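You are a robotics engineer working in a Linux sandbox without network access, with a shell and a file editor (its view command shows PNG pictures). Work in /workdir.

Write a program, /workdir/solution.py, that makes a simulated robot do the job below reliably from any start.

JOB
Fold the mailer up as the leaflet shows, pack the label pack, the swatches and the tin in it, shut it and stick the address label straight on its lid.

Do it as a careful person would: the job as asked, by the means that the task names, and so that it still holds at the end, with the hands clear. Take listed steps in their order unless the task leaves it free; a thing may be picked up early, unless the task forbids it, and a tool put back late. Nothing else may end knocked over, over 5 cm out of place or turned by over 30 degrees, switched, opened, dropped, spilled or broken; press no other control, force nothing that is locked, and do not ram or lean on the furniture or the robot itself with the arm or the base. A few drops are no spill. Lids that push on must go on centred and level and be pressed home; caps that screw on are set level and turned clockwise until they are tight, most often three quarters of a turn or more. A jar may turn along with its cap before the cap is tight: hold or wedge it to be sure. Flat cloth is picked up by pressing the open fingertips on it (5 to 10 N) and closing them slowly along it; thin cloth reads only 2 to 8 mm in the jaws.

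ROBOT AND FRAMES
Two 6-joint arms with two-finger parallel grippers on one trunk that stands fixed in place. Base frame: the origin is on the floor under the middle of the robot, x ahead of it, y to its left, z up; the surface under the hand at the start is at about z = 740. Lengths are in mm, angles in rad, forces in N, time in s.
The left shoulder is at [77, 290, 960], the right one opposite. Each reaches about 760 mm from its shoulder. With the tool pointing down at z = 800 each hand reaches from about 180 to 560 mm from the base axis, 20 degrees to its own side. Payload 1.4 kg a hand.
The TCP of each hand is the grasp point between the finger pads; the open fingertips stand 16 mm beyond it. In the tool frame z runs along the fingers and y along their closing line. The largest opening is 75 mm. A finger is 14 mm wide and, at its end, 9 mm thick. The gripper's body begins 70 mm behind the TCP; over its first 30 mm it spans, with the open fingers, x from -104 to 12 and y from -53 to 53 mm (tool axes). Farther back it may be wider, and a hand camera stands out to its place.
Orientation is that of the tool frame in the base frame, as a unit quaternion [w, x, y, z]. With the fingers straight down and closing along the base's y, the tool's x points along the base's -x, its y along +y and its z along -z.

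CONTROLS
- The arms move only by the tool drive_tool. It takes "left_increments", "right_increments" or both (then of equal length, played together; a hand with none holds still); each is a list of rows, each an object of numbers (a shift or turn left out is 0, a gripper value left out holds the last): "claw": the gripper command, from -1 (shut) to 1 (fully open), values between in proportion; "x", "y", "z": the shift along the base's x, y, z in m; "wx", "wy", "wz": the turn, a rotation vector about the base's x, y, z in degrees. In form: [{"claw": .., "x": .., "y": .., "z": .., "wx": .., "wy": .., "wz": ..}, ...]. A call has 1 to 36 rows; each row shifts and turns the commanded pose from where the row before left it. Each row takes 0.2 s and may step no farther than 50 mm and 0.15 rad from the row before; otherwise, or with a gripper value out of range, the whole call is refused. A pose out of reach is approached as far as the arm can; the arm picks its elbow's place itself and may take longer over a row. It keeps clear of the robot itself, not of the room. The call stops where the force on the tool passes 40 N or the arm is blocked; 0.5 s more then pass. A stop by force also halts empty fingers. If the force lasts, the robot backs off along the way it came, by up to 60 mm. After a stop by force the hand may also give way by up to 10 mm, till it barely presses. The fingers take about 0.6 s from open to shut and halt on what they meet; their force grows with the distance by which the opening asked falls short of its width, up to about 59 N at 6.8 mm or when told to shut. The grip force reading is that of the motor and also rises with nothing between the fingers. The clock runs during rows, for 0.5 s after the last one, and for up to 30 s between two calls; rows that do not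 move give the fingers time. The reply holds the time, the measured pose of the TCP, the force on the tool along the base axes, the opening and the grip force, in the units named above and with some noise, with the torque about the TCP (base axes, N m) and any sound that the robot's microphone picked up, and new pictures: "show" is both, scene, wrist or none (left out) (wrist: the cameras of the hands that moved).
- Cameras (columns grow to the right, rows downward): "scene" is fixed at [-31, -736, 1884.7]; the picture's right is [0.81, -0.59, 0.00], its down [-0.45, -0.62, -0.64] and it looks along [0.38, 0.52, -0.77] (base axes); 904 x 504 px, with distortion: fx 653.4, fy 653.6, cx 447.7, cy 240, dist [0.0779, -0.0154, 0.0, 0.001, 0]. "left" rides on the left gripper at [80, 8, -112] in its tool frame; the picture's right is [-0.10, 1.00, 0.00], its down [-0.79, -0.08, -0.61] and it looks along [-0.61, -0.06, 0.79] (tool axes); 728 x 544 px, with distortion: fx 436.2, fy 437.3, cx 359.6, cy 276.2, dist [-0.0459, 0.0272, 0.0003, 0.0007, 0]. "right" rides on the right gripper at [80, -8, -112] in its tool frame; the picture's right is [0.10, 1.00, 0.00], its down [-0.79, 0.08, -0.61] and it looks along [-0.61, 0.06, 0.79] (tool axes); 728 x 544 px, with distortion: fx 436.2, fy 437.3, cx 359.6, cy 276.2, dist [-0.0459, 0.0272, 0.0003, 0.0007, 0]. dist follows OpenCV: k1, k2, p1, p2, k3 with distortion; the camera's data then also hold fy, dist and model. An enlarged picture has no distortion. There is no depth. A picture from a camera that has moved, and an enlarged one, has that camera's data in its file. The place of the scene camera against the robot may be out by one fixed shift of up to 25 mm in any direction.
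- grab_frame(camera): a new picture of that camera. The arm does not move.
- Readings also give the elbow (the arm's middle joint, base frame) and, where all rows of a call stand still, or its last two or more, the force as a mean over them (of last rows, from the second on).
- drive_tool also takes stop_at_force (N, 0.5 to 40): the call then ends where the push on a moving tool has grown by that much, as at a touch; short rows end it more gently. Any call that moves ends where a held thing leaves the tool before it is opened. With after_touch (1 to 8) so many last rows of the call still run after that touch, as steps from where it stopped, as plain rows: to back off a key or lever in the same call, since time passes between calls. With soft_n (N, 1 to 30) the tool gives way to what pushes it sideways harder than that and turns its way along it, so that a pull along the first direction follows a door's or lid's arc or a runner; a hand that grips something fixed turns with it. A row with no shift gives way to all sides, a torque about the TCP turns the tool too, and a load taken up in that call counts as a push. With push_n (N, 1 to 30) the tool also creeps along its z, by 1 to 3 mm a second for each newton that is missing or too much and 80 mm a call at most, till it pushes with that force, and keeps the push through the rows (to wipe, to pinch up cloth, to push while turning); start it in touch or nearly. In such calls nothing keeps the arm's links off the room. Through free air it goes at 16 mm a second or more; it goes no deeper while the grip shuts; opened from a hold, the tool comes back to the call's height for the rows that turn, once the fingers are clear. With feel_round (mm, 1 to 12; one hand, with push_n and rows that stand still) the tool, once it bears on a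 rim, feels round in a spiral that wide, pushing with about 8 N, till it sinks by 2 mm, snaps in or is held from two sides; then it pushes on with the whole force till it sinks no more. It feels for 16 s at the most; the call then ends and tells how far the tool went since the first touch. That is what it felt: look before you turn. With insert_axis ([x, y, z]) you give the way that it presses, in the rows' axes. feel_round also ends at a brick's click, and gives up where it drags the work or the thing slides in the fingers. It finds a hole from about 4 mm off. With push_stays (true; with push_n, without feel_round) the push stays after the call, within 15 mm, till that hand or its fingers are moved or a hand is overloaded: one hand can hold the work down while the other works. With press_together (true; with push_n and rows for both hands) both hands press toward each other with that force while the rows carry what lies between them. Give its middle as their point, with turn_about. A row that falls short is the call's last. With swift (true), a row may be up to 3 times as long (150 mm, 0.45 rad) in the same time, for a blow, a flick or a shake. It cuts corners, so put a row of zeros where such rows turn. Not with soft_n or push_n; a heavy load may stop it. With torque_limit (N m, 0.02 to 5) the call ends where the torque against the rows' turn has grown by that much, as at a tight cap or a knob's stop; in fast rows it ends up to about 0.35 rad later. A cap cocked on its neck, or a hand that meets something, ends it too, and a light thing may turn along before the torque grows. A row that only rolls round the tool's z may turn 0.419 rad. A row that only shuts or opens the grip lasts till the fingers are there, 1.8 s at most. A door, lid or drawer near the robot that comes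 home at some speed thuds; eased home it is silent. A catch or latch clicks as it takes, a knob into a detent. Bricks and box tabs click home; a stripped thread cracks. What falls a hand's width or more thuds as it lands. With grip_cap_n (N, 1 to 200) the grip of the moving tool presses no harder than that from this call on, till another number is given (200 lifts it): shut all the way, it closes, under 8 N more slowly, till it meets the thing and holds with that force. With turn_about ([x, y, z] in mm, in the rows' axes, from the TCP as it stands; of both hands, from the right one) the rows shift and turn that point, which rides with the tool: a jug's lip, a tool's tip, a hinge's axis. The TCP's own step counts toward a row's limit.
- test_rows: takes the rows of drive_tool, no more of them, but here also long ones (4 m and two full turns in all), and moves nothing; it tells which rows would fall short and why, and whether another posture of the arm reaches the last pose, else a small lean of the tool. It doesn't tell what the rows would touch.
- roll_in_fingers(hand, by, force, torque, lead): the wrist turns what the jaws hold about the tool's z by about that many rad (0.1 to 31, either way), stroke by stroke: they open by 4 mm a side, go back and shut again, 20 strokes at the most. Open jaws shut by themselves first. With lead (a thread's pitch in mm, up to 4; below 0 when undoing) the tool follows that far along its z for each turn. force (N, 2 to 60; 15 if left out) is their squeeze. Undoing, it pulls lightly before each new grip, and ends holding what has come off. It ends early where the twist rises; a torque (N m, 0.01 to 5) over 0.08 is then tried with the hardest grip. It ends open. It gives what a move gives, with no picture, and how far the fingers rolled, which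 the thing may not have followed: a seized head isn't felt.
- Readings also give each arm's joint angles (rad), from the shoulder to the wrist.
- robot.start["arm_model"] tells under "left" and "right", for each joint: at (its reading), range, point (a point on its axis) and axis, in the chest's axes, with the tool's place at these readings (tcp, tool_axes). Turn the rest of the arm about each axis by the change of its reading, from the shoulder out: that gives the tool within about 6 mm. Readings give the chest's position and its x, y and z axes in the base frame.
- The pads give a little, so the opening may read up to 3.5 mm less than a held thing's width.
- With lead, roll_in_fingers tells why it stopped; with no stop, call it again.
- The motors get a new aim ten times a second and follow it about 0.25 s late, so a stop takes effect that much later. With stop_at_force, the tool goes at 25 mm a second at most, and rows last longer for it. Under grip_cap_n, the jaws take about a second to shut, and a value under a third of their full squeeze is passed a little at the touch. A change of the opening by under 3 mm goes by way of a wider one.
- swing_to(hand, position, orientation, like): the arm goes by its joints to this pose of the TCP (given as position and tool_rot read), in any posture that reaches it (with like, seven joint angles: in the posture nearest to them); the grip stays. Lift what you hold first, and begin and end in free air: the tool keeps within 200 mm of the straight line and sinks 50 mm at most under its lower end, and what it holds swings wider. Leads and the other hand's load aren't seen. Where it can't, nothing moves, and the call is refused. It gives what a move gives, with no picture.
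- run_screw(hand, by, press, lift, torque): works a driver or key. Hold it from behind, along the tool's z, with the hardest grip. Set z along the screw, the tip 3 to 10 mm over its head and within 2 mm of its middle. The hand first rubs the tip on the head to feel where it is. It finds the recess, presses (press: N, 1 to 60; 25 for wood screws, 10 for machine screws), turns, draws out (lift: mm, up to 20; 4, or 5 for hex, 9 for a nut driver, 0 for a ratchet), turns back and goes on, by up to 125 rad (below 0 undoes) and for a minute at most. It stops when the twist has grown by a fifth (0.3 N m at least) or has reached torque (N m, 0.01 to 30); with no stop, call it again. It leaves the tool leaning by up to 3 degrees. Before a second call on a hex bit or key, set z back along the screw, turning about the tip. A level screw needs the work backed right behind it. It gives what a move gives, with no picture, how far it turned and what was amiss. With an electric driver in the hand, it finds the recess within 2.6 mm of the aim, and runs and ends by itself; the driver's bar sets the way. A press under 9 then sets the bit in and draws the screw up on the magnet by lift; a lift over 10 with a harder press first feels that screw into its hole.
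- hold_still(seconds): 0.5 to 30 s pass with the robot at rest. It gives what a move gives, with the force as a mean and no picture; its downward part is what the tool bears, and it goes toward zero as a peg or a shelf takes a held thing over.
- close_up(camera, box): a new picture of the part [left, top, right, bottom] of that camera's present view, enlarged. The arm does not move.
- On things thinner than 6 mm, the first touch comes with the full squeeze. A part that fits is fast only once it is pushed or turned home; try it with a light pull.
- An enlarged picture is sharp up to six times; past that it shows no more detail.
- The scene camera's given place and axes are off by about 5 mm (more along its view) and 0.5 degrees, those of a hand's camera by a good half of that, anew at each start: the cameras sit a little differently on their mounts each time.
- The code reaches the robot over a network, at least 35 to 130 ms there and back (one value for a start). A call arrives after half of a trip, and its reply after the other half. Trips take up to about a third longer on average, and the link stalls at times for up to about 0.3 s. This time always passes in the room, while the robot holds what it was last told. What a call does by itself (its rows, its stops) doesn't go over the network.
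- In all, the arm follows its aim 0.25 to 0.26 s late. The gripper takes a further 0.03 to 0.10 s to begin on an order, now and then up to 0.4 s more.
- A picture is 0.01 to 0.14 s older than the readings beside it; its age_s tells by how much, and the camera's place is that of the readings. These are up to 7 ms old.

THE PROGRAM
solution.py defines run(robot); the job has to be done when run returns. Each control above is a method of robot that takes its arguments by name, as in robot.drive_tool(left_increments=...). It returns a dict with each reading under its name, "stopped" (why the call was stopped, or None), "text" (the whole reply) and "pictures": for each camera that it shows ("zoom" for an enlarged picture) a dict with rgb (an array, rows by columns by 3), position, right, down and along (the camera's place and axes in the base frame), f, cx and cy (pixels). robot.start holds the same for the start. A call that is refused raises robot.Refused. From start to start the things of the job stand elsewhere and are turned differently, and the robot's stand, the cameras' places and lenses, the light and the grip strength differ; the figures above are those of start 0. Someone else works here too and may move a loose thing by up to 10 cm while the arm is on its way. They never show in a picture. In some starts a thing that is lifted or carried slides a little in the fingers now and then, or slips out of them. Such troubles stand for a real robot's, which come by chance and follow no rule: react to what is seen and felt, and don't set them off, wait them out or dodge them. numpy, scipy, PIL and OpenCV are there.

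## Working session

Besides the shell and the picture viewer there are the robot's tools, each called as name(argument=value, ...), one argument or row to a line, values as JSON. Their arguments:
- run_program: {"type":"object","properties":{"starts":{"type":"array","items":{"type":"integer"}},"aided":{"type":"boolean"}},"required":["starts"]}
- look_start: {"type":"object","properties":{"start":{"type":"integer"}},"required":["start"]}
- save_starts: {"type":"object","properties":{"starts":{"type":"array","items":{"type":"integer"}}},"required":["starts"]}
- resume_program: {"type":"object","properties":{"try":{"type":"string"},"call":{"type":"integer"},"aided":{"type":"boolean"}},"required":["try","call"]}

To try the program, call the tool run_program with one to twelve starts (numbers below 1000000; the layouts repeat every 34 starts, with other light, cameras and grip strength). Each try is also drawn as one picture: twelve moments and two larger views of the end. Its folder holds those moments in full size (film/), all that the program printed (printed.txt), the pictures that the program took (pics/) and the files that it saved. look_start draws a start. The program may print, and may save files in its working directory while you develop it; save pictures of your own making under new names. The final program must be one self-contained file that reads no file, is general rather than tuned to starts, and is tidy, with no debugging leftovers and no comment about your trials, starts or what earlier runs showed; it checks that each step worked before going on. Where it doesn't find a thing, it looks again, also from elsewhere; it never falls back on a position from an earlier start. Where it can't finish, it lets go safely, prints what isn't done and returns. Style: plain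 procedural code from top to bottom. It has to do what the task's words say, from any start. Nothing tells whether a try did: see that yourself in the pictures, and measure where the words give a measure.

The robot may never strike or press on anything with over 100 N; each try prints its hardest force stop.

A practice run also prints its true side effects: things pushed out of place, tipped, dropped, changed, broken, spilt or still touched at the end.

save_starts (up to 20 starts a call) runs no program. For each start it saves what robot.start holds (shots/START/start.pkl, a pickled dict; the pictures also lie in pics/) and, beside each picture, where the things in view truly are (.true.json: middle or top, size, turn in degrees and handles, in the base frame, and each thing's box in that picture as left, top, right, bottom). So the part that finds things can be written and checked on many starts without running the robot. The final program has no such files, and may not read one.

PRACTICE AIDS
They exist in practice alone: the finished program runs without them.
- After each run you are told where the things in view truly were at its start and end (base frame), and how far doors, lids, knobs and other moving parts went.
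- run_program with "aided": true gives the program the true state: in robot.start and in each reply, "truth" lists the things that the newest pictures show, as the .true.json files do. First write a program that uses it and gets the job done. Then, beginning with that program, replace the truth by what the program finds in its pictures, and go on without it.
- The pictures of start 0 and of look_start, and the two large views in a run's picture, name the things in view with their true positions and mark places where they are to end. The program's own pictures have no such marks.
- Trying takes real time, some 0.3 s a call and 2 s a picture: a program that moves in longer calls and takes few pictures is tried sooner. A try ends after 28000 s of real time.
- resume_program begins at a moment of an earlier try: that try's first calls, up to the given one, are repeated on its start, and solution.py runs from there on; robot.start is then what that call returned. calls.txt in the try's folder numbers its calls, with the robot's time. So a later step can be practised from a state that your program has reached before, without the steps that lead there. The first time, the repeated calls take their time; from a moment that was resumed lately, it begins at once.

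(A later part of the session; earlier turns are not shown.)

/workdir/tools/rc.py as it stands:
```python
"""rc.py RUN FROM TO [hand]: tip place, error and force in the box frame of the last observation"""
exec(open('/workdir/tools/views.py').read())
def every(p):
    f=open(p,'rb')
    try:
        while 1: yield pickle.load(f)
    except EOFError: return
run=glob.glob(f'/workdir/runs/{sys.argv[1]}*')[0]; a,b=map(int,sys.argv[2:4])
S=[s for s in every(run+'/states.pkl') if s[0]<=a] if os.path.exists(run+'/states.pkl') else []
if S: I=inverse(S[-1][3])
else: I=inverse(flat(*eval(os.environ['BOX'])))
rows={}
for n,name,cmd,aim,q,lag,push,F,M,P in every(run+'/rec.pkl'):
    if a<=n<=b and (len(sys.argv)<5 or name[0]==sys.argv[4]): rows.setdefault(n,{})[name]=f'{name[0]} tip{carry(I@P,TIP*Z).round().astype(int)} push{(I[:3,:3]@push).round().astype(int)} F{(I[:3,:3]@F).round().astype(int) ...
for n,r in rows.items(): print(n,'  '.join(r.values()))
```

run_program(
  starts=[132,42,38,54,108,49,46,56],
  aided=true,
)

```text
start 132: the program ran to its end; ended at 1202 s after 737 calls; force stops 1, the hardest at 40 N; side effects: none; picture: runs/099_start132/film.png
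truly, at the start (base frame, mm): mailer middle [466.0, -32.0, 741.0], turned 8.0 degrees; label pack middle [253.0, 518.0, 748.0], turned 10.0 degrees; mailer inside top [465.0, -28.0, 743.0], turned 8.0 degrees; swatches middle [242.0, 392.0, 748.0], turned -77.0 degrees; tin middle [322.0, -301.0, 748.0], turned 101.0 degrees; address label middle [476.0, -290.0, 815.0], turned -90.0 degrees; mailer tuck flap middle [427.0, 230.0, 741.0], turned to -0.0 degrees (shut 90.0, open 0.0); mailer left wall top middle [303.0, -56.0, 741.0], turned to 0.0 degrees (shut 90.0, open 0.0); mailer left outer wall middle [337.0, -51.0, 741.0], turned to -0.0 degrees (shut 90.0, open 0.0); mailer left front ear middle [359.0, -138.0, 741.0], turned to -0.0 degrees (shut 90.0, open 0.0); mailer left inner wall middle [269.0, -61.0, 741.0], turned to 0.0 degrees (shut 90.0, open 0.0); mailer left lid wing middle [330.0, 130.0, 741.0], turned to 0.0 degrees (shut 90.0, open 0.0); mailer lid middle [439.0, 146.0, 741.0], turned to -0.0 degrees (shut 90.0, open 0.0); mailer left back ear middle [333.0, 38.0, 741.0], turned to 0.0 degrees (shut 90.0, open 0.0); mailer front wall middle [479.0, -121.0, 741.0], turned to 0.0 degrees (shut 90.0, open 0.0); mailer right lid wing middle [549.0, 162.0, 741.0], turned to 0.0 degrees (shut 90.0, open 0.0)
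truly, at the end (base frame, mm): mailer middle [416.0, -17.0, 741.0], turned -73.0 degrees; address label middle [422.0, -35.0, 804.0], turned -74.0 degrees; label feeder middle [506.0, -290.0, 777.0], turned -90.0 degrees; mailer right wall top middle [443.0, -109.0, 805.0], turned to 77.9 degrees (shut 90.0, open 0.0); mailer right front ear middle [411.0, -118.0, 772.0], turned to 89.5 degrees (shut 90.0, open 0.0); mailer left wall top middle [389.0, 74.0, 805.0], turned to 78.4 degrees (shut 90.0, open 0.0); mailer right outer wall middle [444.0, -112.0, 773.0], turned to 89.7 degrees (shut 90.0, open 0.0); mailer right lid wing middle [442.0, -101.0, 779.0], turned to 87.9 degrees (shut 90.0, open 0.0); mailer right inner wall middle [442.0, -105.0, 775.0], turned to 102.4 degrees (shut 90.0, open 0.0); mailer left outer wall middle [388.0, 77.0, 773.0], turned to 89.7 degrees (shut 90.0, open 0.0); mailer left inner wall middle [390.0, 71.0, 775.0], turned to 101.4 degrees (shut 90.0, open 0.0); mailer front wall middle [359.0, -34.0, 773.0], turned to 89.1 degrees (shut 90.0, open 0.0); mailer tuck flap middle [363.0, -33.0, 772.0], turned to 90.8 degrees (shut 90.0, open 0.0); mailer lid middle [416.0, -17.0, 802.0], turned to 91.1 degrees (shut 90.0, open 0.0); mailer back wall middle [472.0, -1.0, 773.0], turned to 91.2 degrees (shut 90.0, open 0.0)
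truly, parts that move: mailer tuck flap turns from 90 (shut) to 0 (open) degrees: -0 at the start, -0.2 to 158.9 on the way, 90.8 at the end; mailer left wall top turns from 90 (shut) to 0 (open) degrees: 0 at the start, -0.2 to 83.8 on the way, 78.4 at the end; mailer left outer wall turns from 90 (shut) to 0 (open) degrees: -0 at the start, -0.1 to 90.4 on the way, 89.7 at the end; mailer left front ear turns from 90 (shut) to 0 (open) degrees: -0 at the start, -64.1 to 172 on the way, 89.5 at the end; mailer left inner wall turns from 90 (shut) to 0 (open) degrees: 0 at the start, -0.4 to 128 on the way, 101.4 at the end; mailer left lid wing turns from 90 (shut) to 0 (open) degrees: 0 at the start, -2.9 to 89.7 on the way, 88.5 at the end; mailer lid turns from 90 (shut) to 0 (open) degrees: -0 at the start, -11.4 to 98.5 on the way, 91.1 at the end; mailer left back ear turns from 90 (shut) to 0 (open) degrees: 0 at the start, 0 to 172 on the way, 89.5 at the end

start 42: the program ran to its end; ended at 744 s after 385 calls; force stops 0; side effects: none; picture: runs/099_start42/film.png
truly, at the start (base frame, mm): mailer middle [421.0, -64.0, 741.0], turned -151.0 degrees; label pack middle [375.0, 299.0, 748.0], turned -24.0 degrees; mailer inside top [423.0, -68.0, 743.0], turned -151.0 degrees; swatches middle [365.0, 408.0, 748.0], turned 129.0 degrees; tin middle [386.0, -478.0, 748.0], turned -133.0 degrees; address label middle [575.0, -426.0, 815.0], turned -95.0 degrees; mailer right back ear middle [358.0, -201.0, 741.0], turned to 0.0 degrees (shut 90.0, open 0.0); mailer right lid wing middle [412.0, -275.0, 741.0], turned to 0.0 degrees (shut 90.0, open 0.0); mailer right outer wall middle [307.0, -127.0, 741.0], turned to -0.0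 degrees (shut 90.0, open 0.0); mailer right wall top middle [277.0, -144.0, 741.0], turned to 0.0 degrees (shut 90.0, open 0.0); mailer right inner wall middle [247.0, -161.0, 741.0], turned to 0.0 degrees (shut 90.0, open 0.0); mailer back wall middle [465.0, -143.0, 741.0], turned to -0.0 degrees (shut 90.0, open 0.0); mailer lid middle [508.0, -221.0, 741.0], turned to -0.0 degrees (shut 90.0, open 0.0); mailer front wall middle [377.0, 15.0, 741.0], turned to 0.0 degrees (shut 90.0, open 0.0); mailer tuck flap middle [549.0, -295.0, 741.0], turned to -0.0 degrees (shut 90.0, open 0.0); mailer right front ear middle [272.0, -45.0, 741.0], turned to -0.0 degrees (shut 90.0, open 0.0)
truly, at the end (base frame, mm): mailer middle [333.0, -55.0, 774.0], turned -96.0 degrees; label pack middle [375.0, 299.0, 748.0], turned -24.0 degrees; swatches middle [365.0, 408.0, 748.0], turned 129.0 degrees; tin middle [386.0, -478.0, 748.0], turned -133.0 degrees; address label middle [575.0, -426.0, 815.0], turned -95.0 degrees; mailer right inner wall middle [319.0, -251.0, 784.0], turned to 20.8 degrees (shut 90.0, open 0.0); mailer right front ear middle [311.0, -147.0, 822.0], turned to 91.9 degrees (shut 90.0, open 0.0); mailer right wall top middle [316.0, -219.0, 775.0], turned to 0.2 degrees (shut 90.0, open 0.0); mailer right outer wall middle [320.0, -184.0, 774.0], turned to 0.3 degrees (shut 90.0, open 0.0); mailer left inner wall middle [359.0, 141.0, 783.0], turned to 17.4 degrees (shut 90.0, open 0.0); mailer right back ear middle [402.0, -158.0, 768.0], turned to 88.1 degrees (shut 90.0, open 0.0); mailer left wall top middle [350.0, 109.0, 775.0], turned to 0.3 degrees (shut 90.0, open 0.0); mailer front wall middle [297.0, -51.0, 835.0], turned to 82.4 degrees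 (shut 90.0, open 0.0); mailer left front ear middle [330.0, 42.0, 822.0], turned to 88.6 degrees (shut 90.0, open 0.0); mailer left outer wall middle [346.0, 75.0, 775.0], turned to 0.6 degrees (shut 90.0, open 0.0); mailer right lid wing middle [491.0, -182.0, 742.0], turned to 0.3 degrees (shut 90.0, open 0.0)
truly, parts that move: mailer right back ear turns from 90 (shut) to 0 (open) degrees: 0 at the start, 0 to 172 on the way, 88.1 at the end; mailer right lid wing turns from 90 (shut) to 0 (open) degrees: 0 at the start, 0 to 0.4 on the way, 0.3 at the end; mailer right outer wall turns from 90 (shut) to 0 (open) degrees: -0 at the start, -0.2 to 0.5 on the way, 0.3 at the end; mailer right wall top turns from 90 (shut) to 0 (open) degrees: 0 at the start, 0 to 10.9 on the way, 0.2 at the end; mailer right inner wall turns from 90 (shut) to 0 (open) degrees: 0 at the start, -0.4 to 50.7 on the way, 20.8 at the end; mailer back wall turns from 90 (shut) to 0 (open) degrees: -0 at the start, -0.1 to 65.6 on the way, 33.5 at the end; mailer lid turns from 90 (shut) to 0 (open) degrees: -0 at the start, -10.7 to 0.1 on the way, -1.1 at the end; mailer front wall turns from 90 (shut) to 0 (open) degrees: 0 at the start, 0 to 157 on the way, 82.4 at the end

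start 38: the program ran to its end; ended at 1232 s after 737 calls; force stops 0; side effects: none; picture: runs/099_start38/film.png
truly, at the start (base frame, mm): mailer middle [426.0, 74.0, 741.0], turned 145.0 degrees; label pack middle [491.0, 425.0, 748.0], turned -172.0 degrees; mailer inside top [424.0, 71.0, 743.0], turned 145.0 degrees; swatches middle [351.0, 368.0, 748.0], turned -142.0 degrees; tin middle [315.0, -333.0, 748.0], turned -29.0 degrees; address label middle [476.0, -306.0, 815.0], turned -66.0 degrees; mailer lid middle [323.0, -73.0, 741.0], turned to -0.0 degrees (shut 90.0, open 0.0); mailer tuck flap middle [274.0, -142.0, 741.0], turned to -0.0 degrees (shut 90.0, open 0.0); mailer left lid wing middle [413.0, -137.0, 741.0], turned to 0.0 degrees (shut 90.0, open 0.0); mailer back wall middle [374.0, 0.0, 741.0], turned to -0.0 degrees (shut 90.0, open 0.0); mailer right lid wing middle [232.0, -10.0, 741.0], turned to 0.0 degrees (shut 90.0, open 0.0); mailer right outer wall middle [320.0, 149.0, 741.0], turned to -0.0 degrees (shut 90.0, open 0.0); mailer right wall top middle [291.0, 169.0, 741.0], turned to -0.0 degrees (shut 90.0, open 0.0); mailer right inner wall middle [263.0, 189.0, 741.0], turned to 0.0 degrees (shut 90.0, open 0.0); mailer left back ear middle [474.0, -69.0, 741.0], turned to 0.0 degrees (shut 90.0, open 0.0); mailer right back ear middle [276.0, 71.0, 741.0], turned to 0.0 degrees (shut 90.0, open 0.0)
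truly, at the end (base frame, mm): mailer middle [437.0, -21.0, 741.0], turned -75.0 degrees; address label middle [443.0, -41.0, 804.0], turned -76.0 degrees; label feeder middle [504.0, -294.0, 777.0], turned -66.0 degrees; mailer right wall top middle [461.0, -113.0, 805.0], turned to 79.4 degrees (shut 90.0, open 0.0); mailer right front ear middle [429.0, -121.0, 772.0], turned to 89.5 degrees (shut 90.0, open 0.0); mailer left wall top middle [413.0, 71.0, 805.0], turned to 77.2 degrees (shut 90.0, open 0.0); mailer right outer wall middle [462.0, -116.0, 773.0], turned to 89.7 degrees (shut 90.0, open 0.0); mailer right inner wall middle [460.0, -109.0, 775.0], turned to 99.9 degrees (shut 90.0, open 0.0); mailer right lid wing middle [460.0, -105.0, 779.0], turned to 89.1 degrees (shut 90.0, open 0.0); mailer left outer wall middle [412.0, 75.0, 773.0], turned to 89.7 degrees (shut 90.0, open 0.0); mailer left inner wall middle [414.0, 68.0, 775.0], turned to 102.6 degrees (shut 90.0, open 0.0); mailer right back ear middle [492.0, -105.0, 771.0], turned to 89.5 degrees (shut 90.0, open 0.0); mailer front wall middle [380.0, -36.0, 773.0], turned to 89.5 degrees (shut 90.0, open 0.0); mailer tuck flap middle [388.0, -34.0, 772.0], turned to 97.4 degrees (shut 90.0, open 0.0); mailer lid middle [438.0, -21.0, 802.0], turned to 92.0 degrees (shut 90.0, open 0.0); mailer back wall middle [494.0, -6.0, 773.0], turned to 90.6 degrees (shut 90.0, open 0.0)
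truly, parts that move: mailer lid turns from 90 (shut) to 0 (open) degrees: -0 at the start, -10.6 to 97.7 on the way, 92 at the end; mailer tuck flap turns from 90 (shut) to 0 (open) degrees: -0 at the start, -0.1 to 166.3 on the way, 97.4 at the end; mailer left lid wing turns from 90 (shut) to 0 (open) degrees: 0 at the start, -1.4 to 89.2 on the way, 88.4 at the end; mailer back wall turns from 90 (shut) to 0 (open) degrees: -0 at the start, -0.1 to 92.3 on the way, 90.6 at the end; mailer right lid wing turns from 90 (shut) to 0 (open) degrees: 0 at the start, -3.1 to 95.6 on the way, 89.1 at the end; mailer right outer wall turns from 90 (shut) to 0 (open) degrees: -0 at the start, -0.2 to 90.5 on the way, 89.7 at the end; mailer right wall top turns from 90 (shut) to 0 (open) degrees: -0 at the start, -0 to 83.3 on the way, 79.4 at the end; mailer right inner wall turns from 90 (shut) to 0 (open) degrees: 0 at the start, 0 to 136.3 on the way, 99.9 at the end

start 54: the program ran to its end; ended at 276 s after 98 calls; force stops 0; side effects: none; picture: runs/099_start54/film.png
truly, at the start (base frame, mm): mailer middle [418.0, 111.0, 741.0], turned -90.0 degrees; label pack middle [442.0, 464.0, 748.0], turned 64.0 degrees; mailer inside top [422.0, 111.0, 743.0], turned -90.0 degrees; swatches middle [354.0, 425.0, 748.0], turned -79.0 degrees; tin middle [679.0, -48.0, 748.0], turned 143.0 degrees; address label middle [494.0, -282.0, 815.0], turned -104.0 degrees; mailer left front ear middle [329.0, 232.0, 741.0], turned to -0.0 degrees (shut 90.0, open 0.0); mailer left outer wall middle [418.0, 241.0, 741.0], turned to -0.0 degrees (shut 90.0, open 0.0); mailer left wall top middle [418.0, 276.0, 741.0], turned to 0.0 degrees (shut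 90.0, open 0.0); mailer front wall middle [328.0, 111.0, 741.0], turned to 0.0 degrees (shut 90.0, open 0.0); mailer left inner wall middle [417.0, 310.0, 741.0], turned to 0.0 degrees (shut 90.0, open 0.0); mailer left back ear middle [507.0, 233.0, 741.0], turned to 0.0 degrees (shut 90.0, open 0.0); mailer back wall middle [509.0, 112.0, 741.0], turned to -0.0 degrees (shut 90.0, open 0.0); label feeder middle [524.0, -290.0, 777.0], turned -104.0 degrees; mailer right front ear middle [329.0, -10.0, 741.0], turned to -0.0 degrees (shut 90.0, open 0.0); mailer right outer wall middle [418.0, -19.0, 741.0], turned to -0.0 degrees (shut 90.0, open 0.0)
truly, at the end (base frame, mm): mailer middle [418.0, 111.0, 741.0], turned -90.0 degrees; label pack middle [442.0, 464.0, 748.0], turned 64.0 degrees; mailer inside top [422.0, 111.0, 743.0], turned -90.0 degrees; swatches middle [354.0, 425.0, 748.0], turned -79.0 degrees; tin middle [746.0, -19.0, 748.0], turned 153.0 degrees; address label middle [494.0, -282.0, 815.0], turned -104.0 degrees; mailer left front ear middle [329.0, 232.0, 741.0], turned to -0.0 degrees (shut 90.0, open 0.0); mailer left wall top middle [418.0, 276.0, 741.0], turned to 0.0 degrees (shut 90.0, open 0.0); mailer left inner wall middle [417.0, 310.0, 741.0], turned to 0.0 degrees (shut 90.0, open 0.0); mailer left outer wall middle [418.0, 241.0, 741.0], turned to -0.0 degrees (shut 90.0, open 0.0); label feeder middle [524.0, -290.0, 777.0], turned -104.0 degrees; mailer front wall middle [328.0, 111.0, 741.0], turned to 0.0 degrees (shut 90.0, open 0.0); mailer left back ear middle [507.0, 233.0, 741.0], turned to 0.0 degrees (shut 90.0, open 0.0); mailer right inner wall middle [419.0, -88.0, 741.0], turned to 0.0 degrees (shut 90.0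, open 0.0); mailer back wall middle [509.0, 112.0, 741.0], turned to -0.0 degrees (shut 90.0, open 0.0); mailer right wall top middle [418.0, -54.0, 741.0], turned to 0.0 degrees (shut 90.0, open 0.0)
truly, parts that move: mailer left front ear turns from 90 (shut) to 0 (open) degrees: -0 at the start, -0 to -0 on the way, -0 at the end; mailer left outer wall turns from 90 (shut) to 0 (open) degrees: -0 at the start, -0 to -0 on the way, -0 at the end; mailer left wall top turns from 90 (shut) to 0 (open) degrees: 0 at the start, 0 to 0 on the way, 0 at the end; mailer front wall turns from 90 (shut) to 0 (open) degrees: 0 at the start, 0 to 0 on the way, 0 at the end; mailer left inner wall turns from 90 (shut) to 0 (open) degrees: 0 at the start, 0 to 0 on the way, 0 at the end; mailer left back ear turns from 90 (shut) to 0 (open) degrees: 0 at the start, 0 to 0 on the way, 0 at the end; mailer back wall turns from 90 (shut) to 0 (open) degrees: -0 at the start, -0 to -0 on the way, -0 at the end; mailer right front ear turns from 90 (shut) to 0 (open) degrees: -0 at the start, -0 to -0 on the way, -0 at the end

start 108: the program ran to its end; ended at 1201 s after 730 calls; force stops 0; side effects: none; picture: runs/099_start108/film.png
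truly, at the start (base frame, mm): mailer middle [507.0, 55.0, 741.0], turned 142.0 degrees; label pack middle [387.0, 394.0, 748.0], turned 154.0 degrees; mailer inside top [504.0, 52.0, 743.0], turned 142.0 degrees; swatches middle [638.0, 220.0, 748.0], turned 76.0 degrees; tin middle [346.0, -279.0, 748.0], turned 167.0 degrees; address label middle [564.0, -402.0, 815.0], turned -102.0 degrees; mailer tuck flap middle [342.0, -152.0, 741.0], turned to -0.0 degrees (shut 90.0, open 0.0); mailer lid middle [395.0, -85.0, 741.0], turned to -0.0 degrees (shut 90.0, open 0.0); mailer right lid wing middle [308.0, -17.0, 741.0], turned to 0.0 degrees (shut 90.0, open 0.0); mailer back wall middle [450.0, -16.0, 741.0], turned to -0.0 degrees (shut 90.0, open 0.0); mailer right back ear middle [356.0, 61.0, 741.0], turned to 0.0 degrees (shut 90.0, open 0.0); mailer left lid wing middle [481.0, -154.0, 741.0], turned to 0.0 degrees (shut 90.0, open 0.0); mailer left back ear middle [546.0, -90.0, 741.0], turned to 0.0 degrees (shut 90.0, open 0.0); mailer right outer wall middle [405.0, 136.0, 741.0], turned to -0.0 degrees (shut 90.0, open 0.0); mailer right wall top middle [378.0, 158.0, 741.0], turned to 0.0 degrees (shut 90.0, open 0.0); mailer right inner wall middle [351.0, 179.0, 741.0], turned to 0.0 degrees (shut 90.0, open 0.0)
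truly, at the end (base frame, mm): mailer middle [426.0, -9.0, 741.0], turned -71.0 degrees; address label middle [431.0, -35.0, 808.0], turned -71.0 degrees; mailer right wall top middle [458.0, -99.0, 805.0], turned to 81.6 degrees (shut 90.0, open 0.0); mailer left wall top middle [395.0, 80.0, 805.0], turned to 79.7 degrees (shut 90.0, open 0.0); mailer right lid wing middle [455.0, -92.0, 783.0], turned to 88.6 degrees (shut 90.0, open 0.0); mailer right outer wall middle [459.0, -102.0, 773.0], turned to 89.6 degrees (shut 90.0, open 0.0); mailer right inner wall middle [457.0, -96.0, 774.0], turned to 98.1 degrees (shut 90.0, open 0.0); mailer left outer wall middle [394.0, 84.0, 773.0], turned to 89.7 degrees (shut 90.0, open 0.0); mailer left lid wing middle [396.0, 73.0, 783.0], turned to 87.9 degrees (shut 90.0, open 0.0); mailer left inner wall middle [396.0, 77.0, 775.0], turned to 100.6 degrees (shut 90.0, open 0.0); mailer tuck flap middle [375.0, -27.0, 779.0], turned to 97.1 degrees (shut 90.0, open 0.0); mailer front wall middle [370.0, -29.0, 773.0], turned to 89.1 degrees (shut 90.0, open 0.0); mailer lid middle [427.0, -9.0, 806.0], turned to 87.4 degrees (shut 90.0, open 0.0); label feeder middle [593.0, -408.0, 777.0], turned -102.0 degrees; mailer back wall middle [481.0, 10.0, 773.0], turned to 91.2 degrees (shut 90.0, open 0.0)
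truly, parts that move: mailer tuck flap turns from 90 (shut) to 0 (open) degrees: -0 at the start, -0 to 164.6 on the way, 97.1 at the end; mailer lid turns from 90 (shut) to 0 (open) degrees: -0 at the start, -6.5 to 98.2 on the way, 87.4 at the end; mailer right lid wing turns from 90 (shut) to 0 (open) degrees: 0 at the start, -3.3 to 95.2 on the way, 88.6 at the end; mailer back wall turns from 90 (shut) to 0 (open) degrees: -0 at the start, -0.1 to 92.3 on the way, 91.2 at the end; mailer right back ear turns from 90 (shut) to 0 (open) degrees: 0 at the start, 0 to 172 on the way, 89.5 at the end; mailer left lid wing turns from 90 (shut) to 0 (open) degrees: 0 at the start, -2.9 to 89.4 on the way, 87.9 at the end; mailer left back ear turns from 90 (shut) to 0 (open) degrees: 0 at the start, 0 to 172 on the way, 89.5 at the end; mailer right outer wall turns from 90 (shut) to 0 (open) degrees: -0 at the start, -0.2 to 90.5 on the way, 89.6 at the end

start 49: the program ran to its end; ended at 1263 s after 744 calls; force stops 0; side effects: none; picture: runs/099_start49/film.png
truly, at the start (base frame, mm): mailer middle [349.0, -44.0, 741.0], turned -92.0 degrees; label pack middle [494.0, 234.0, 748.0], turned -57.0 degrees; mailer inside top [353.0, -44.0, 743.0], turned -92.0 degrees; swatches middle [361.0, 282.0, 748.0], turned 52.0 degrees; tin middle [700.0, -181.0, 748.0], turned 118.0 degrees; address label middle [644.0, -356.0, 815.0], turned -96.0 degrees; mailer left outer wall middle [354.0, 86.0, 741.0], turned to -0.0 degrees (shut 90.0, open 0.0); mailer left wall top middle [355.0, 121.0, 741.0], turned to 0.0 degrees (shut 90.0, open 0.0); mailer left front ear middle [264.0, 81.0, 741.0], turned to -0.0 degrees (shut 90.0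, open 0.0); mailer left inner wall middle [356.0, 155.0, 741.0], turned to 0.0 degrees (shut 90.0, open 0.0); mailer left back ear middle [443.0, 74.0, 741.0], turned to 0.0 degrees (shut 90.0, open 0.0); mailer front wall middle [259.0, -40.0, 741.0], turned to -0.0 degrees (shut 90.0, open 0.0); mailer back wall middle [440.0, -47.0, 741.0], turned to -0.0 degrees (shut 90.0, open 0.0); mailer left lid wing middle [533.0, 60.0, 741.0], turned to 0.0 degrees (shut 90.0, open 0.0); mailer lid middle [529.0, -50.0, 741.0], turned to -0.0 degrees (shut 90.0, open 0.0); mailer right front ear middle [256.0, -162.0, 741.0], turned to -0.0 degrees (shut 90.0, open 0.0)
truly, at the end (base frame, mm): mailer middle [426.0, -14.0, 741.0], turned -74.0 degrees; address label middle [435.0, -35.0, 804.0], turned -75.0 degrees; mailer right wall top middle [451.0, -105.0, 805.0], turned to 80.6 degrees (shut 90.0, open 0.0); mailer right front ear middle [419.0, -114.0, 772.0], turned to 89.5 degrees (shut 90.0, open 0.0); mailer left wall top middle [400.0, 78.0, 805.0], turned to 78.3 degrees (shut 90.0, open 0.0); mailer right outer wall middle [452.0, -109.0, 773.0], turned to 89.6 degrees (shut 90.0, open 0.0); mailer right inner wall middle [450.0, -102.0, 775.0], turned to 98.7 degrees (shut 90.0, open 0.0); mailer right lid wing middle [454.0, -97.0, 779.0], turned to 89.0 degrees (shut 90.0, open 0.0); mailer left outer wall middle [399.0, 81.0, 773.0], turned to 89.7 degrees (shut 90.0, open 0.0); mailer left inner wall middle [401.0, 74.0, 775.0], turned to 100.9 degrees (shut 90.0, open 0.0); mailer right back ear middle [484.0, -96.0, 773.0], turned to 89.5 degrees (shut 90.0, open 0.0); mailer front wall middle [369.0, -30.0, 773.0], turned to 89.1 degrees (shut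 90.0, open 0.0); mailer tuck flap middle [373.0, -28.0, 772.0], turned to 84.7 degrees (shut 90.0, open 0.0); mailer lid middle [430.0, -13.0, 802.0], turned to 94.6 degrees (shut 90.0, open 0.0); mailer back wall middle [484.0, 3.0, 773.0], turned to 87.7 degrees (shut 90.0, open 0.0); label feeder middle [674.0, -359.0, 777.0], turned -96.0 degrees
truly, parts that move: mailer left outer wall turns from 90 (shut) to 0 (open) degrees: -0 at the start, -0.2 to 90.4 on the way, 89.7 at the end; mailer left wall top turns from 90 (shut) to 0 (open) degrees: 0 at the start, -0.7 to 81.8 on the way, 78.3 at the end; mailer left front ear turns from 90 (shut) to 0 (open) degrees: -0 at the start, -60 to 172 on the way, 89.5 at the end; mailer left inner wall turns from 90 (shut) to 0 (open) degrees: 0 at the start, -0.3 to 129.6 on the way, 100.9 at the end; mailer left back ear turns from 90 (shut) to 0 (open) degrees: 0 at the start, 0 to 172 on the way, 89.5 at the end; mailer front wall turns from 90 (shut) to 0 (open) degrees: -0 at the start, -0 to 157.5 on the way, 89.1 at the end; mailer back wall turns from 90 (shut) to 0 (open) degrees: -0 at the start, -0.1 to 92.3 on the way, 87.7 at the end; mailer left lid wing turns from 90 (shut) to 0 (open) degrees: 0 at the start, -3.3 to 95.3 on the way, 89 at the end

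start 46: the program ran to its end; ended at 1235 s after 731 calls; force stops 2, the hardest at 40 N; side effects: none; picture: runs/099_start46/film.png
truly, at the start (base frame, mm): mailer middle [469.0, -168.0, 741.0], turned 42.0 degrees; label pack middle [487.0, 153.0, 748.0], turned 107.0 degrees; mailer inside top [466.0, -165.0, 743.0], turned 42.0 degrees; swatches middle [380.0, 249.0, 748.0], turned -143.0 degrees; tin middle [466.0, -524.0, 748.0], turned -5.0 degrees; address label middle [640.0, -390.0, 815.0], turned -70.0 degrees; mailer tuck flap middle [291.0, 27.0, 741.0], turned to -0.0 degrees (shut 90.0, open 0.0); mailer lid middle [348.0, -36.0, 741.0], turned to -0.0 degrees (shut 90.0, open 0.0); mailer left inner wall middle [322.0, -302.0, 741.0], turned to 0.0 degrees (shut 90.0, open 0.0); mailer right lid wing middle [429.0, 39.0, 741.0], turned to 0.0 degrees (shut 90.0, open 0.0); mailer left wall top middle [347.0, -279.0, 741.0], turned to -0.0 degrees (shut 90.0, open 0.0); mailer left lid wing middle [266.0, -109.0, 741.0], turned to 0.0 degrees (shut 90.0, open 0.0); mailer left outer wall middle [373.0, -256.0, 741.0], turned to -0.0 degrees (shut 90.0, open 0.0); mailer left back ear middle [319.0, -184.0, 741.0], turned to 0.0 degrees (shut 90.0, open 0.0); mailer back wall middle [408.0, -101.0, 741.0], turned to -0.0 degrees (shut 90.0, open 0.0); mailer left front ear middle [439.0, -316.0, 741.0], turned to -0.0 degrees (shut 90.0, open 0.0)
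truly, at the end (base frame, mm): mailer middle [422.0, -24.0, 741.0], turned -78.0 degrees; address label middle [428.0, -50.0, 804.0], turned -79.0 degrees; mailer right wall top middle [442.0, -117.0, 805.0], turned to 76.6 degrees (shut 90.0, open 0.0); mailer left wall top middle [402.0, 69.0, 805.0], turned to 77.5 degrees (shut 90.0, open 0.0); mailer right outer wall middle [442.0, -121.0, 773.0], turned to 89.7 degrees (shut 90.0, open 0.0); mailer right inner wall middle [441.0, -114.0, 775.0], turned to 102.8 degrees (shut 90.0, open 0.0); mailer right lid wing middle [441.0, -110.0, 779.0], turned to 88.8 degrees (shut 90.0, open 0.0); mailer left outer wall middle [402.0, 72.0, 773.0], turned to 89.7 degrees (shut 90.0, open 0.0); mailer right back ear middle [473.0, -111.0, 771.0], turned to 89.5 degrees (shut 90.0, open 0.0); mailer left inner wall middle [403.0, 65.0, 775.0], turned to 101.7 degrees (shut 90.0, open 0.0); mailer front wall middle [364.0, -37.0, 773.0], turned to 89.8 degrees (shut 90.0, open 0.0); mailer tuck flap middle [370.0, -35.0, 772.0], turned to 94.1 degrees (shut 90.0, open 0.0); mailer lid middle [423.0, -24.0, 802.0], turned to 91.6 degrees (shut 90.0, open 0.0); mailer back wall middle [479.0, -12.0, 773.0], turned to 90.8 degrees (shut 90.0, open 0.0); label feeder middle [668.0, -380.0, 777.0], turned -70.0 degrees; leaflet middle [765.0, 250.0, 873.0], turned -88.0 degrees
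truly, parts that move: mailer tuck flap turns from 90 (shut) to 0 (open) degrees: -0 at the start, -0.2 to 158.1 on the way, 94.1 at the end; mailer lid turns from 90 (shut) to 0 (open) degrees: -0 at the start, -8 to 98.7 on the way, 91.6 at the end; mailer left inner wall turns from 90 (shut) to 0 (open) degrees: 0 at the start, 0 to 129.1 on the way, 101.7 at the end; mailer right lid wing turns from 90 (shut) to 0 (open) degrees: 0 at the start, -3.1 to 89 on the way, 88.8 at the end; mailer left wall top turns from 90 (shut) to 0 (open) degrees: -0 at the start, -0.1 to 81.6 on the way, 77.5 at the end; mailer left lid wing turns from 90 (shut) to 0 (open) degrees: 0 at the start, -3.3 to 91.5 on the way, 89.1 at the end; mailer left outer wall turns from 90 (shut) to 0 (open) degrees: -0 at the start, -0.2 to 90.5 on the way, 89.7 at the end; mailer left back ear turns from 90 (shut) to 0 (open) degrees: 0 at the start, 0 to 172 on the way, 89.6 at the end

start 56: the program ran to its end; ended at 1276 s after 774 calls; force stops 1, the hardest at 40 N; side effects: none; picture: runs/099_start56/film.png
truly, at the start (base frame, mm): mailer middle [446.0, -28.0, 741.0], turned 153.0 degrees; label pack middle [492.0, 183.0, 748.0], turned -113.0 degrees; mailer inside top [445.0, -32.0, 743.0], turned 153.0 degrees; swatches middle [419.0, 288.0, 748.0], turned 114.0 degrees; tin middle [391.0, -359.0, 748.0], turned -179.0 degrees; address label middle [551.0, -434.0, 815.0], turned -93.0 degrees; label feeder middle [582.0, -436.0, 777.0], turned -93.0 degrees; mailer tuck flap middle [324.0, -263.0, 741.0], turned to -0.0 degrees (shut 90.0, open 0.0); mailer left lid wing middle [461.0, -239.0, 741.0], turned to 0.0 degrees (shut 90.0, open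 0.0); mailer lid middle [364.0, -187.0, 741.0], turned to -0.0 degrees (shut 90.0, open 0.0)
truly, at the end (base frame, mm): mailer middle [427.0, -11.0, 741.0], turned -73.0 degrees; address label middle [435.0, -33.0, 804.0], turned -75.0 degrees; mailer right wall top middle [454.0, -102.0, 805.0], turned to 78.3 degrees (shut 90.0, open 0.0); mailer left wall top middle [400.0, 80.0, 805.0], turned to 77.9 degrees (shut 90.0, open 0.0); mailer right front ear middle [423.0, -112.0, 772.0], turned to 89.5 degrees (shut 90.0, open 0.0); mailer right outer wall middle [455.0, -105.0, 773.0], turned to 89.7 degrees (shut 90.0, open 0.0); mailer left outer wall middle [399.0, 83.0, 773.0], turned to 89.7 degrees (shut 90.0, open 0.0); mailer right inner wall middle [454.0, -99.0, 775.0], turned to 101.9 degrees (shut 90.0, open 0.0); mailer right lid wing middle [453.0, -95.0, 779.0], turned to 87.9 degrees (shut 90.0, open 0.0); mailer left inner wall middle [401.0, 77.0, 775.0], turned to 101.9 degrees (shut 90.0, open 0.0); mailer right back ear middle [485.0, -93.0, 771.0], turned to 89.5 degrees (shut 90.0, open 0.0); mailer front wall middle [370.0, -28.0, 773.0], turned to 89.3 degrees (shut 90.0, open 0.0); mailer tuck flap middle [376.0, -26.0, 772.0], turned to 92.8 degrees (shut 90.0, open 0.0); mailer lid middle [428.0, -11.0, 802.0], turned to 91.6 degrees (shut 90.0, open 0.0); label feeder middle [582.0, -436.0, 777.0], turned -93.0 degrees; mailer back wall middle [483.0, 6.0, 773.0], turned to 90.7 degrees (shut 90.0, open 0.0)
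truly, parts that move: mailer tuck flap turns from 90 (shut) to 0 (open) degrees: -0 at the start, -0.1 to 158.2 on the way, 92.8 at the end; mailer left lid wing turns from 90 (shut) to 0 (open) degrees: 0 at the start, -2.7 to 89.5 on the way, 88.4 at the end; mailer lid turns from 90 (shut) to 0 (open) degrees: -0 at the start, -8.9 to 98.3 on the way, 91.6 at the end; mailer right lid wing turns from 90 (shut) to 0 (open) degrees: 0 at the start, -3.8 to 89.1 on the way, 87.9 at the end; mailer left back ear turns from 90 (shut) to 0 (open) degrees: 0 at the start, 0 to 172 on the way, 89.5 at the end; mailer back wall turns from 90 (shut) to 0 (open) degrees: -0 at the start, -0.1 to 92.3 on the way, 90.7 at the end; mailer right front ear turns from 90 (shut) to 0 (open) degrees: -0 at the start, -63.1 to 172 on the way, 89.5 at the end; mailer right inner wall turns from 90 (shut) to 0 (open) degrees: -0 at the start, -0.1 to 133.6 on the way, 101.9 at the end
```

```bash
cd /workdir; ./ov 099 2>&1 | cut -c1-220 | head -90
```

```text
## 38 (layout 4)
   [46 63s] survey 21 edge 248 first [400. 85.] 180 0 second [365. 90.] -88 [2, 1, 1, 3]
   [707 1186s] final label 0.82 [ 4.2 1.6 -1. ] -1.6
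   [732 1224s] final label 0.82 [ 7.1 -0.1 -5.1] -1.0
   [736 1228s] SAID The mailer is folded, packed, shut and labelled.
   [737 1228s] END F=90 B=91 L=92 T=97 lP=77 lW~88 rP=79 rW=89 box=[437, -21, 741],-75,t0
    label-goal [ 0.6 -0.3 64. ] -1.0 [61. 66.]
## 42 (layout 8)
   [46 62s] survey 19 edge 196 first [385. 25.] 180 0 second [375. -70.] -100 [2, 2, 2, 2]
   [367 672s] TROUBLE fold_side (1,) the back wall did not come up
   [382 712s] SAID Giving up: the mailer could not be made out. Not done: fold the mailer, pack it, shut it, stick the address label on.
   [385 744s] END F=82 B~34 L~-1 box=[333, -55, 774],-96,t33
## 46 (layout 12)
   [46 65s] survey 19 edge 288 first [400. -25.] 0 25 second [385. -40.] -94 [2, 2, 3, 2]
   [92 160s] slide stopped
   [701 1187s] final label 0.83 [ 8.6 0.5 -4.3] -1.2
   [726 1228s] final label 0.82 [ 9.9 -0.8 -5.4] -1.2
   [730 1232s] SAID The mailer is folded, packed, shut and labelled.
   [731 1232s] END F=90 B=91 L=92 T=94 lP=78 lW~89 rP=77 rW=89 box=[422, -24, 741],-78,t0
    label-goal [ 6.5 -0.5 64. ] -1.0 [61. 66.]
## 49 (layout 15)
   [46 64s] survey 21 edge 244 first [400. 25.] 180 0 second [385. -40.] -94 [2, 2, 2, 3]
   [714 1213s] final label 0.9 [ 3.5 -0.9 -1.2] -1.3
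   [739 1254s] final label 0.86 [ 4.5 -1.3 -3.4] -1.3
   [743 1259s] SAID The mailer is folded, packed, shut and labelled.
   [744 1259s] END F=89 B=88 L=95 T=85 lP=78 lW~89 rP=81 rW=89 box=[426, -14, 741],-74,t0
    label-goal [ 2.5 -1.3 64. ] -1.0 [62. 66.]
## 54 (layout 20)
   [46 63s] survey 20 edge 300 first [385. 35.] 0 0 second [385. 80.] -100 [2, 3, 4, 2]
   [64 112s] TROUBLE park ('tin',) the right hand cannot reach [730. -25. 807.]
   [71 123s] TROUBLE park ('tin',) the right hand cannot reach [729. -34. 814.]
   [77 153s] TROUBLE park ('tin',) the right hand cannot reach [729. -35. 814.]
   [83 184s] TROUBLE park ('tin',) the right hand cannot reach [729. -35. 814.]
   [89 215s] TROUBLE park ('tin',) the right hand cannot reach [729. -35. 814.]
   [95 249s] SAID Giving up: could not move the tin out of the way. Not done: fold the mailer, pack it, shut it, stick the address label on.
   [98 276s] END box=[418, 111, 741],-90,t0
## 56 (layout 22)
   [46 61s] survey 19 edge 296 first [400. 25.] 180 0 second [385. -20.] -94 [1, 3, 4, 2]
   [744 1229s] final label 0.98 [1. 1.9 2.3] -0.6
   [769 1268s] final label 0.82 [ 3.8 2.7 -1.7] -1.0
   [773 1272s] SAID The mailer is folded, packed, shut and labelled.
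   [774 1272s] END F=89 B=91 L=92 T=93 lP=78 lW~88 rP=78 rW=88 box=[427, -11, 741],-73,t0
    label-goal [ 3.1  0.3 64. ] -2.0 [61. 66.]
## 108 (layout 6)
   [46 61s] survey 20 edge 244 first [400. 25.] 180 0 second [385. -20.] -94 [1, 1, 4, 5]
   [700 1155s] final label 0.91 [ 3.7 -0.6 2.3] 0.1
   [725 1193s] final label 0.95 [ 3.3 -0.4 1.4] 1.2
   [729 1197s] SAID The mailer is folded, packed, shut and labelled.
   [730 1197s] END F=89 B=91 L=87 T=97 lP=80 lW=88 rP=82 rW=89 box=[426, -9, 741],-71,t0
    label-goal [ 5.9 -4.7 68. ] 0.0 [66. 69.]
## 132 (layout 30)
   [46 62s] survey 21 edge 192 first [400. 35.] 0 0 second [375. 90.] -100 [5, 4, 2, 1]
   [707 1156s] final label 1.0 [-2.4 2.  2.2] 0.4
   [732 1195s] final label 0.89 [-1.1 1.2 -0.1] -0.2
   [736 1199s] SAID The mailer is folded, packed, shut and labelled.
   [737 1199s] END F=89 B=91 L=91 T=91 lP=78 lW~88 rP=78 rW=88 box=[416, -17, 741],-73,t0
    label-goal [-1.   0.5 64. ] -1.0 [62. 66.]
```

```bash
cd /workdir; ./sl 099_start42 290 385 210; python3 -W ignore tools/rc.py 099_start42 330 368
```

```text
[293 561s] ==> (367,-64,-100) sh0.95 fe+:95
[305 582s] 130  l:tip[-85.  -64.   12.7] err[-6.1 -3.6 -3.3] F[-0.9  1.2 -0.6] w60 F=90 box=[368, -65, 742],-101,t0
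[307 583s] squeezed  l:tip[-74.3 -57.8  16. ] err[-2.3 -0.8  0. ] F[-1.3 -1.8  1.3] w6 F=90 box=[368, -65, 742],-100,t0
[314 592s] ==> (364,-66,-100) sh0.92 fe-:90
[327 613s] ==> (375,-71,-100) sh0.93
[337 627s] 34  l:tip[-100.2   69.5   38.2] err[ -5.2 -10.4  -8.6] F[1.  1.3 6.8] w2 F=87 B=33 box=[371, -63, 741],-99,t0
[350 647s] 64  r:tip[95.2 45.3 46.5] err[ 0.2 -6.7  0.2] F[-0.9 -0.1  8. ] w2 F=86 B=65 box=[368, -68, 742],-101,t0
[363 668s] 91  l:tip[-102.9   12.2   25.6] err[ -7.9 -17.7  -8.7] F[-0.3 -0.1  1.2] w4 F=86 B=53 L=-1 box=[348, -61, 742],-94,t0
[367 672s] ==> (333,-52,-102) sh0.77 back:53
[367 672s] TROUBLE fold_side (1,) the back wall did not come up
[382 712s] ==> (353,-60,-96) sh0.33 OFF[ 2.7 23.4] -0.3 t33 front:75!82 back:-22!34 lid:12 tuck:77 fe-:6!89 be-:35 w-:19 o-:17!1 fe+:0!92 be+:119!88 w+:29!0 i+:31!21
[382 712s] SAID Giving up: the mailer could not be made out. Not done: fold the mailer, pack it, shut it, stick the address label on.
[385 744s] END F=82 B~34 L~-1 box=[333, -55, 774],-96,t33
330 l tip[-90 101  28] push[0 0 0] F[1 0 1] w45.2  r tip[212   0 212] push[0 0 0] F[0 1 1] w75.0
331 l tip[-93 102  27] push[0 0 0] F[-2 -3  1] w45.2  r tip[212   0 212] push[0 0 0] F[0 3 1] w75.0
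332 l tip[-96 100  25] push[0 0 0] F[-2 -4  1] w45.2  r tip[212   0 212] push[0 0 0] F[0 1 1] w75.0
333 l tip[-96  99  26] push[0 0 0] F[ 2  3 -1] w45.2  r tip[212   0 212] push[0 0 0] F[0 2 0] w75.0
334 l tip[-96  98  23] push[0 0 0] F[0 0 0] w2.0  r tip[212   0 212] push[0 0 0] F[1 2 1] w75.0
335 l tip[-97  98  22] push[ 0  0 -4] F[2 4 3] w2.0  r tip[212   0 212] push[0 0 0] F[0 3 0] w75.0
336 l tip[-100   69   38] push[ 0  0 -7] F[1 1 7] w2.0  r tip[212   0 212] push[0 0 0] F[0 1 0] w75.0
338 l tip[-100   69   38] push[ 0  0 -7] F[1 2 4] w2.0  r tip[95 76 98] push[0 0 0] F[ 2 -2  0] w45.1
339 l tip[-100   69   38] push[ 0  0 -7] F[1 3 3] w2.0  r tip[97 74 42] push[0 0 0] F[-1  0  1] w45.1
340 l tip[-100   69   38] push[ 0  0 -7] F[1 2 3] w2.0  r tip[95 75 41] push[0 0 0] F[ 1 -2  0] w45.1
341 l tip[-100   69   38] push[ 0  0 -7] F[1 3 4] w2.0  r tip[93 79 43] push[0 0 0] F[ 1 -3  0] w45.1
342 l tip[-100   69   38] push[ 0  0 -7] F[1 3 3] w2.0  r tip[94 75 42] push[0 0 0] F[-1  2  0] w45.1
343 l tip[-100   69   38] push[ 0  0 -7] F[1 3 3] w2.0  r tip[96 75 41] push[0 0 0] F[-1  2 -1] w45.1
344 l tip[-97  69  38] push[ 0  0 -7] F[1 2 4] w2.0  r tip[91 74 41] push[0 0 0] F[-1  1  0] w1.9
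345 l tip[-96  69  38] push[ 0  0 -7] F[2 3 5] w2.0  r tip[92 72 41] push[ 0  0 -4] F[-3  2  2] w1.9
346 l tip[-97  70  40] push[0 0 0] F[ 0  0 -1] w2.0  r tip[92 72 41] push[ 0  0 -4] F[-1  0  2] w1.9
347 l tip[-93  81 124] push[0 0 0] F[ 0  0 -2] w40.2  r tip[93 72 41] push[ 0  0 -4] F[-1  1  2] w1.9
348 l tip[-340  -95  213] push[0 0 0] F[0 2 1] w40.2  r tip[94 73 41] push[ 0  0 -4] F[-1  1  1] w1.9
349 l tip[-337  -98  213] push[0 0 0] F[0 2 0] w40.2  r tip[95 45 47] push[ 0  0 -7] F[-1  0  8] w1.9
351 l tip[-91  51 100] push[0 0 0] F[-2 -4 -1] w45.1  r tip[95 45 47] push[ 0  0 -7] F[-1  1  6] w1.9
352 l tip[-92  50  50] push[0 0 0] F[ 0 -1  2] w45.1  r tip[95 45 47] push[ 0  0 -7] F[-1  2  4] w1.9
353 l tip[-90  49  44] push[0 0 0] F[-2 -4  2] w45.1  r tip[95 45 47] push[ 0  0 -7] F[-1  2  5] w1.9
354 l tip[-92  49  44] push[0 0 0] F[-1 -4  2] w44.8  r tip[95 45 47] push[ 0  0 -7] F[0 3 6] w1.9
355 l tip[-93  49  45] push[0 0 0] F[1 0 0] w44.8  r tip[95 45 47] push[ 0  0 -7] F[0 3 6] w1.9
356 l tip[-94  49  45] push[0 0 0] F[2 1 2] w44.8  r tip[95 45 47] push[ 0  0 -7] F[-1  2  5] w1.9
357 l tip[-93  47  44] push[0 0 0] F[2 2 0] w1.8  r tip[95 45 47] push[ 0  0 -7] F[-1  2  5] w1.9
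358 l tip[-93  47  44] push[ 0  0 -4] F[3 4 5] w1.8  r tip[95 45 47] push[ 0  0 -7] F[0 1 4] w1.9
359 l tip[-93  47  44] push[ 0  0 -4] F[2 4 4] w1.8  r tip[95 46 48] push[0 0 0] F[0 0 1] w1.9
360 l tip[-93  47  44] push[ 0  0 -4] F[0 1 3] w1.7  r tip[ 91  54 127] push[0 0 0] F[0 0 0] w39.8
361 l tip[-94  47  44] push[ 0  0 -4] F[1 2 3] w1.7  r tip[213   1 212] push[0 0 0] F[-1  0 -2] w39.8
362 l tip[-103   12   26] push[ 0  0 -7] F[0 0 1] w4.1  r tip[212  -2 213] push[0 0 0] F[ 0  0 -2] w39.8
364 l tip[-104    9   24] push[  0   0 -10] F[0 1 5] w2.0  r tip[212  -2 213] push[0 0 0] F[-1  0 -2] w39.8
365 l tip[-104    9   24] push[  0   0 -10] F[0 0 6] w2.0  r tip[212  -2 213] push[0 0 0] F[-1  0  0] w74.9
366 l tip[-104    9   24] push[  0   0 -10] F[ 0 -1  7] w2.0  r tip[212  -2 213] push[0 0 0] F[-1  0 -1] w74.9
368 l tip[-104   11   25] push[  0   0 -10] F[-1 -1  3] w2.0  r tip[212  -1 213] push[0 0 0] F[0 0 0] w74.9
```

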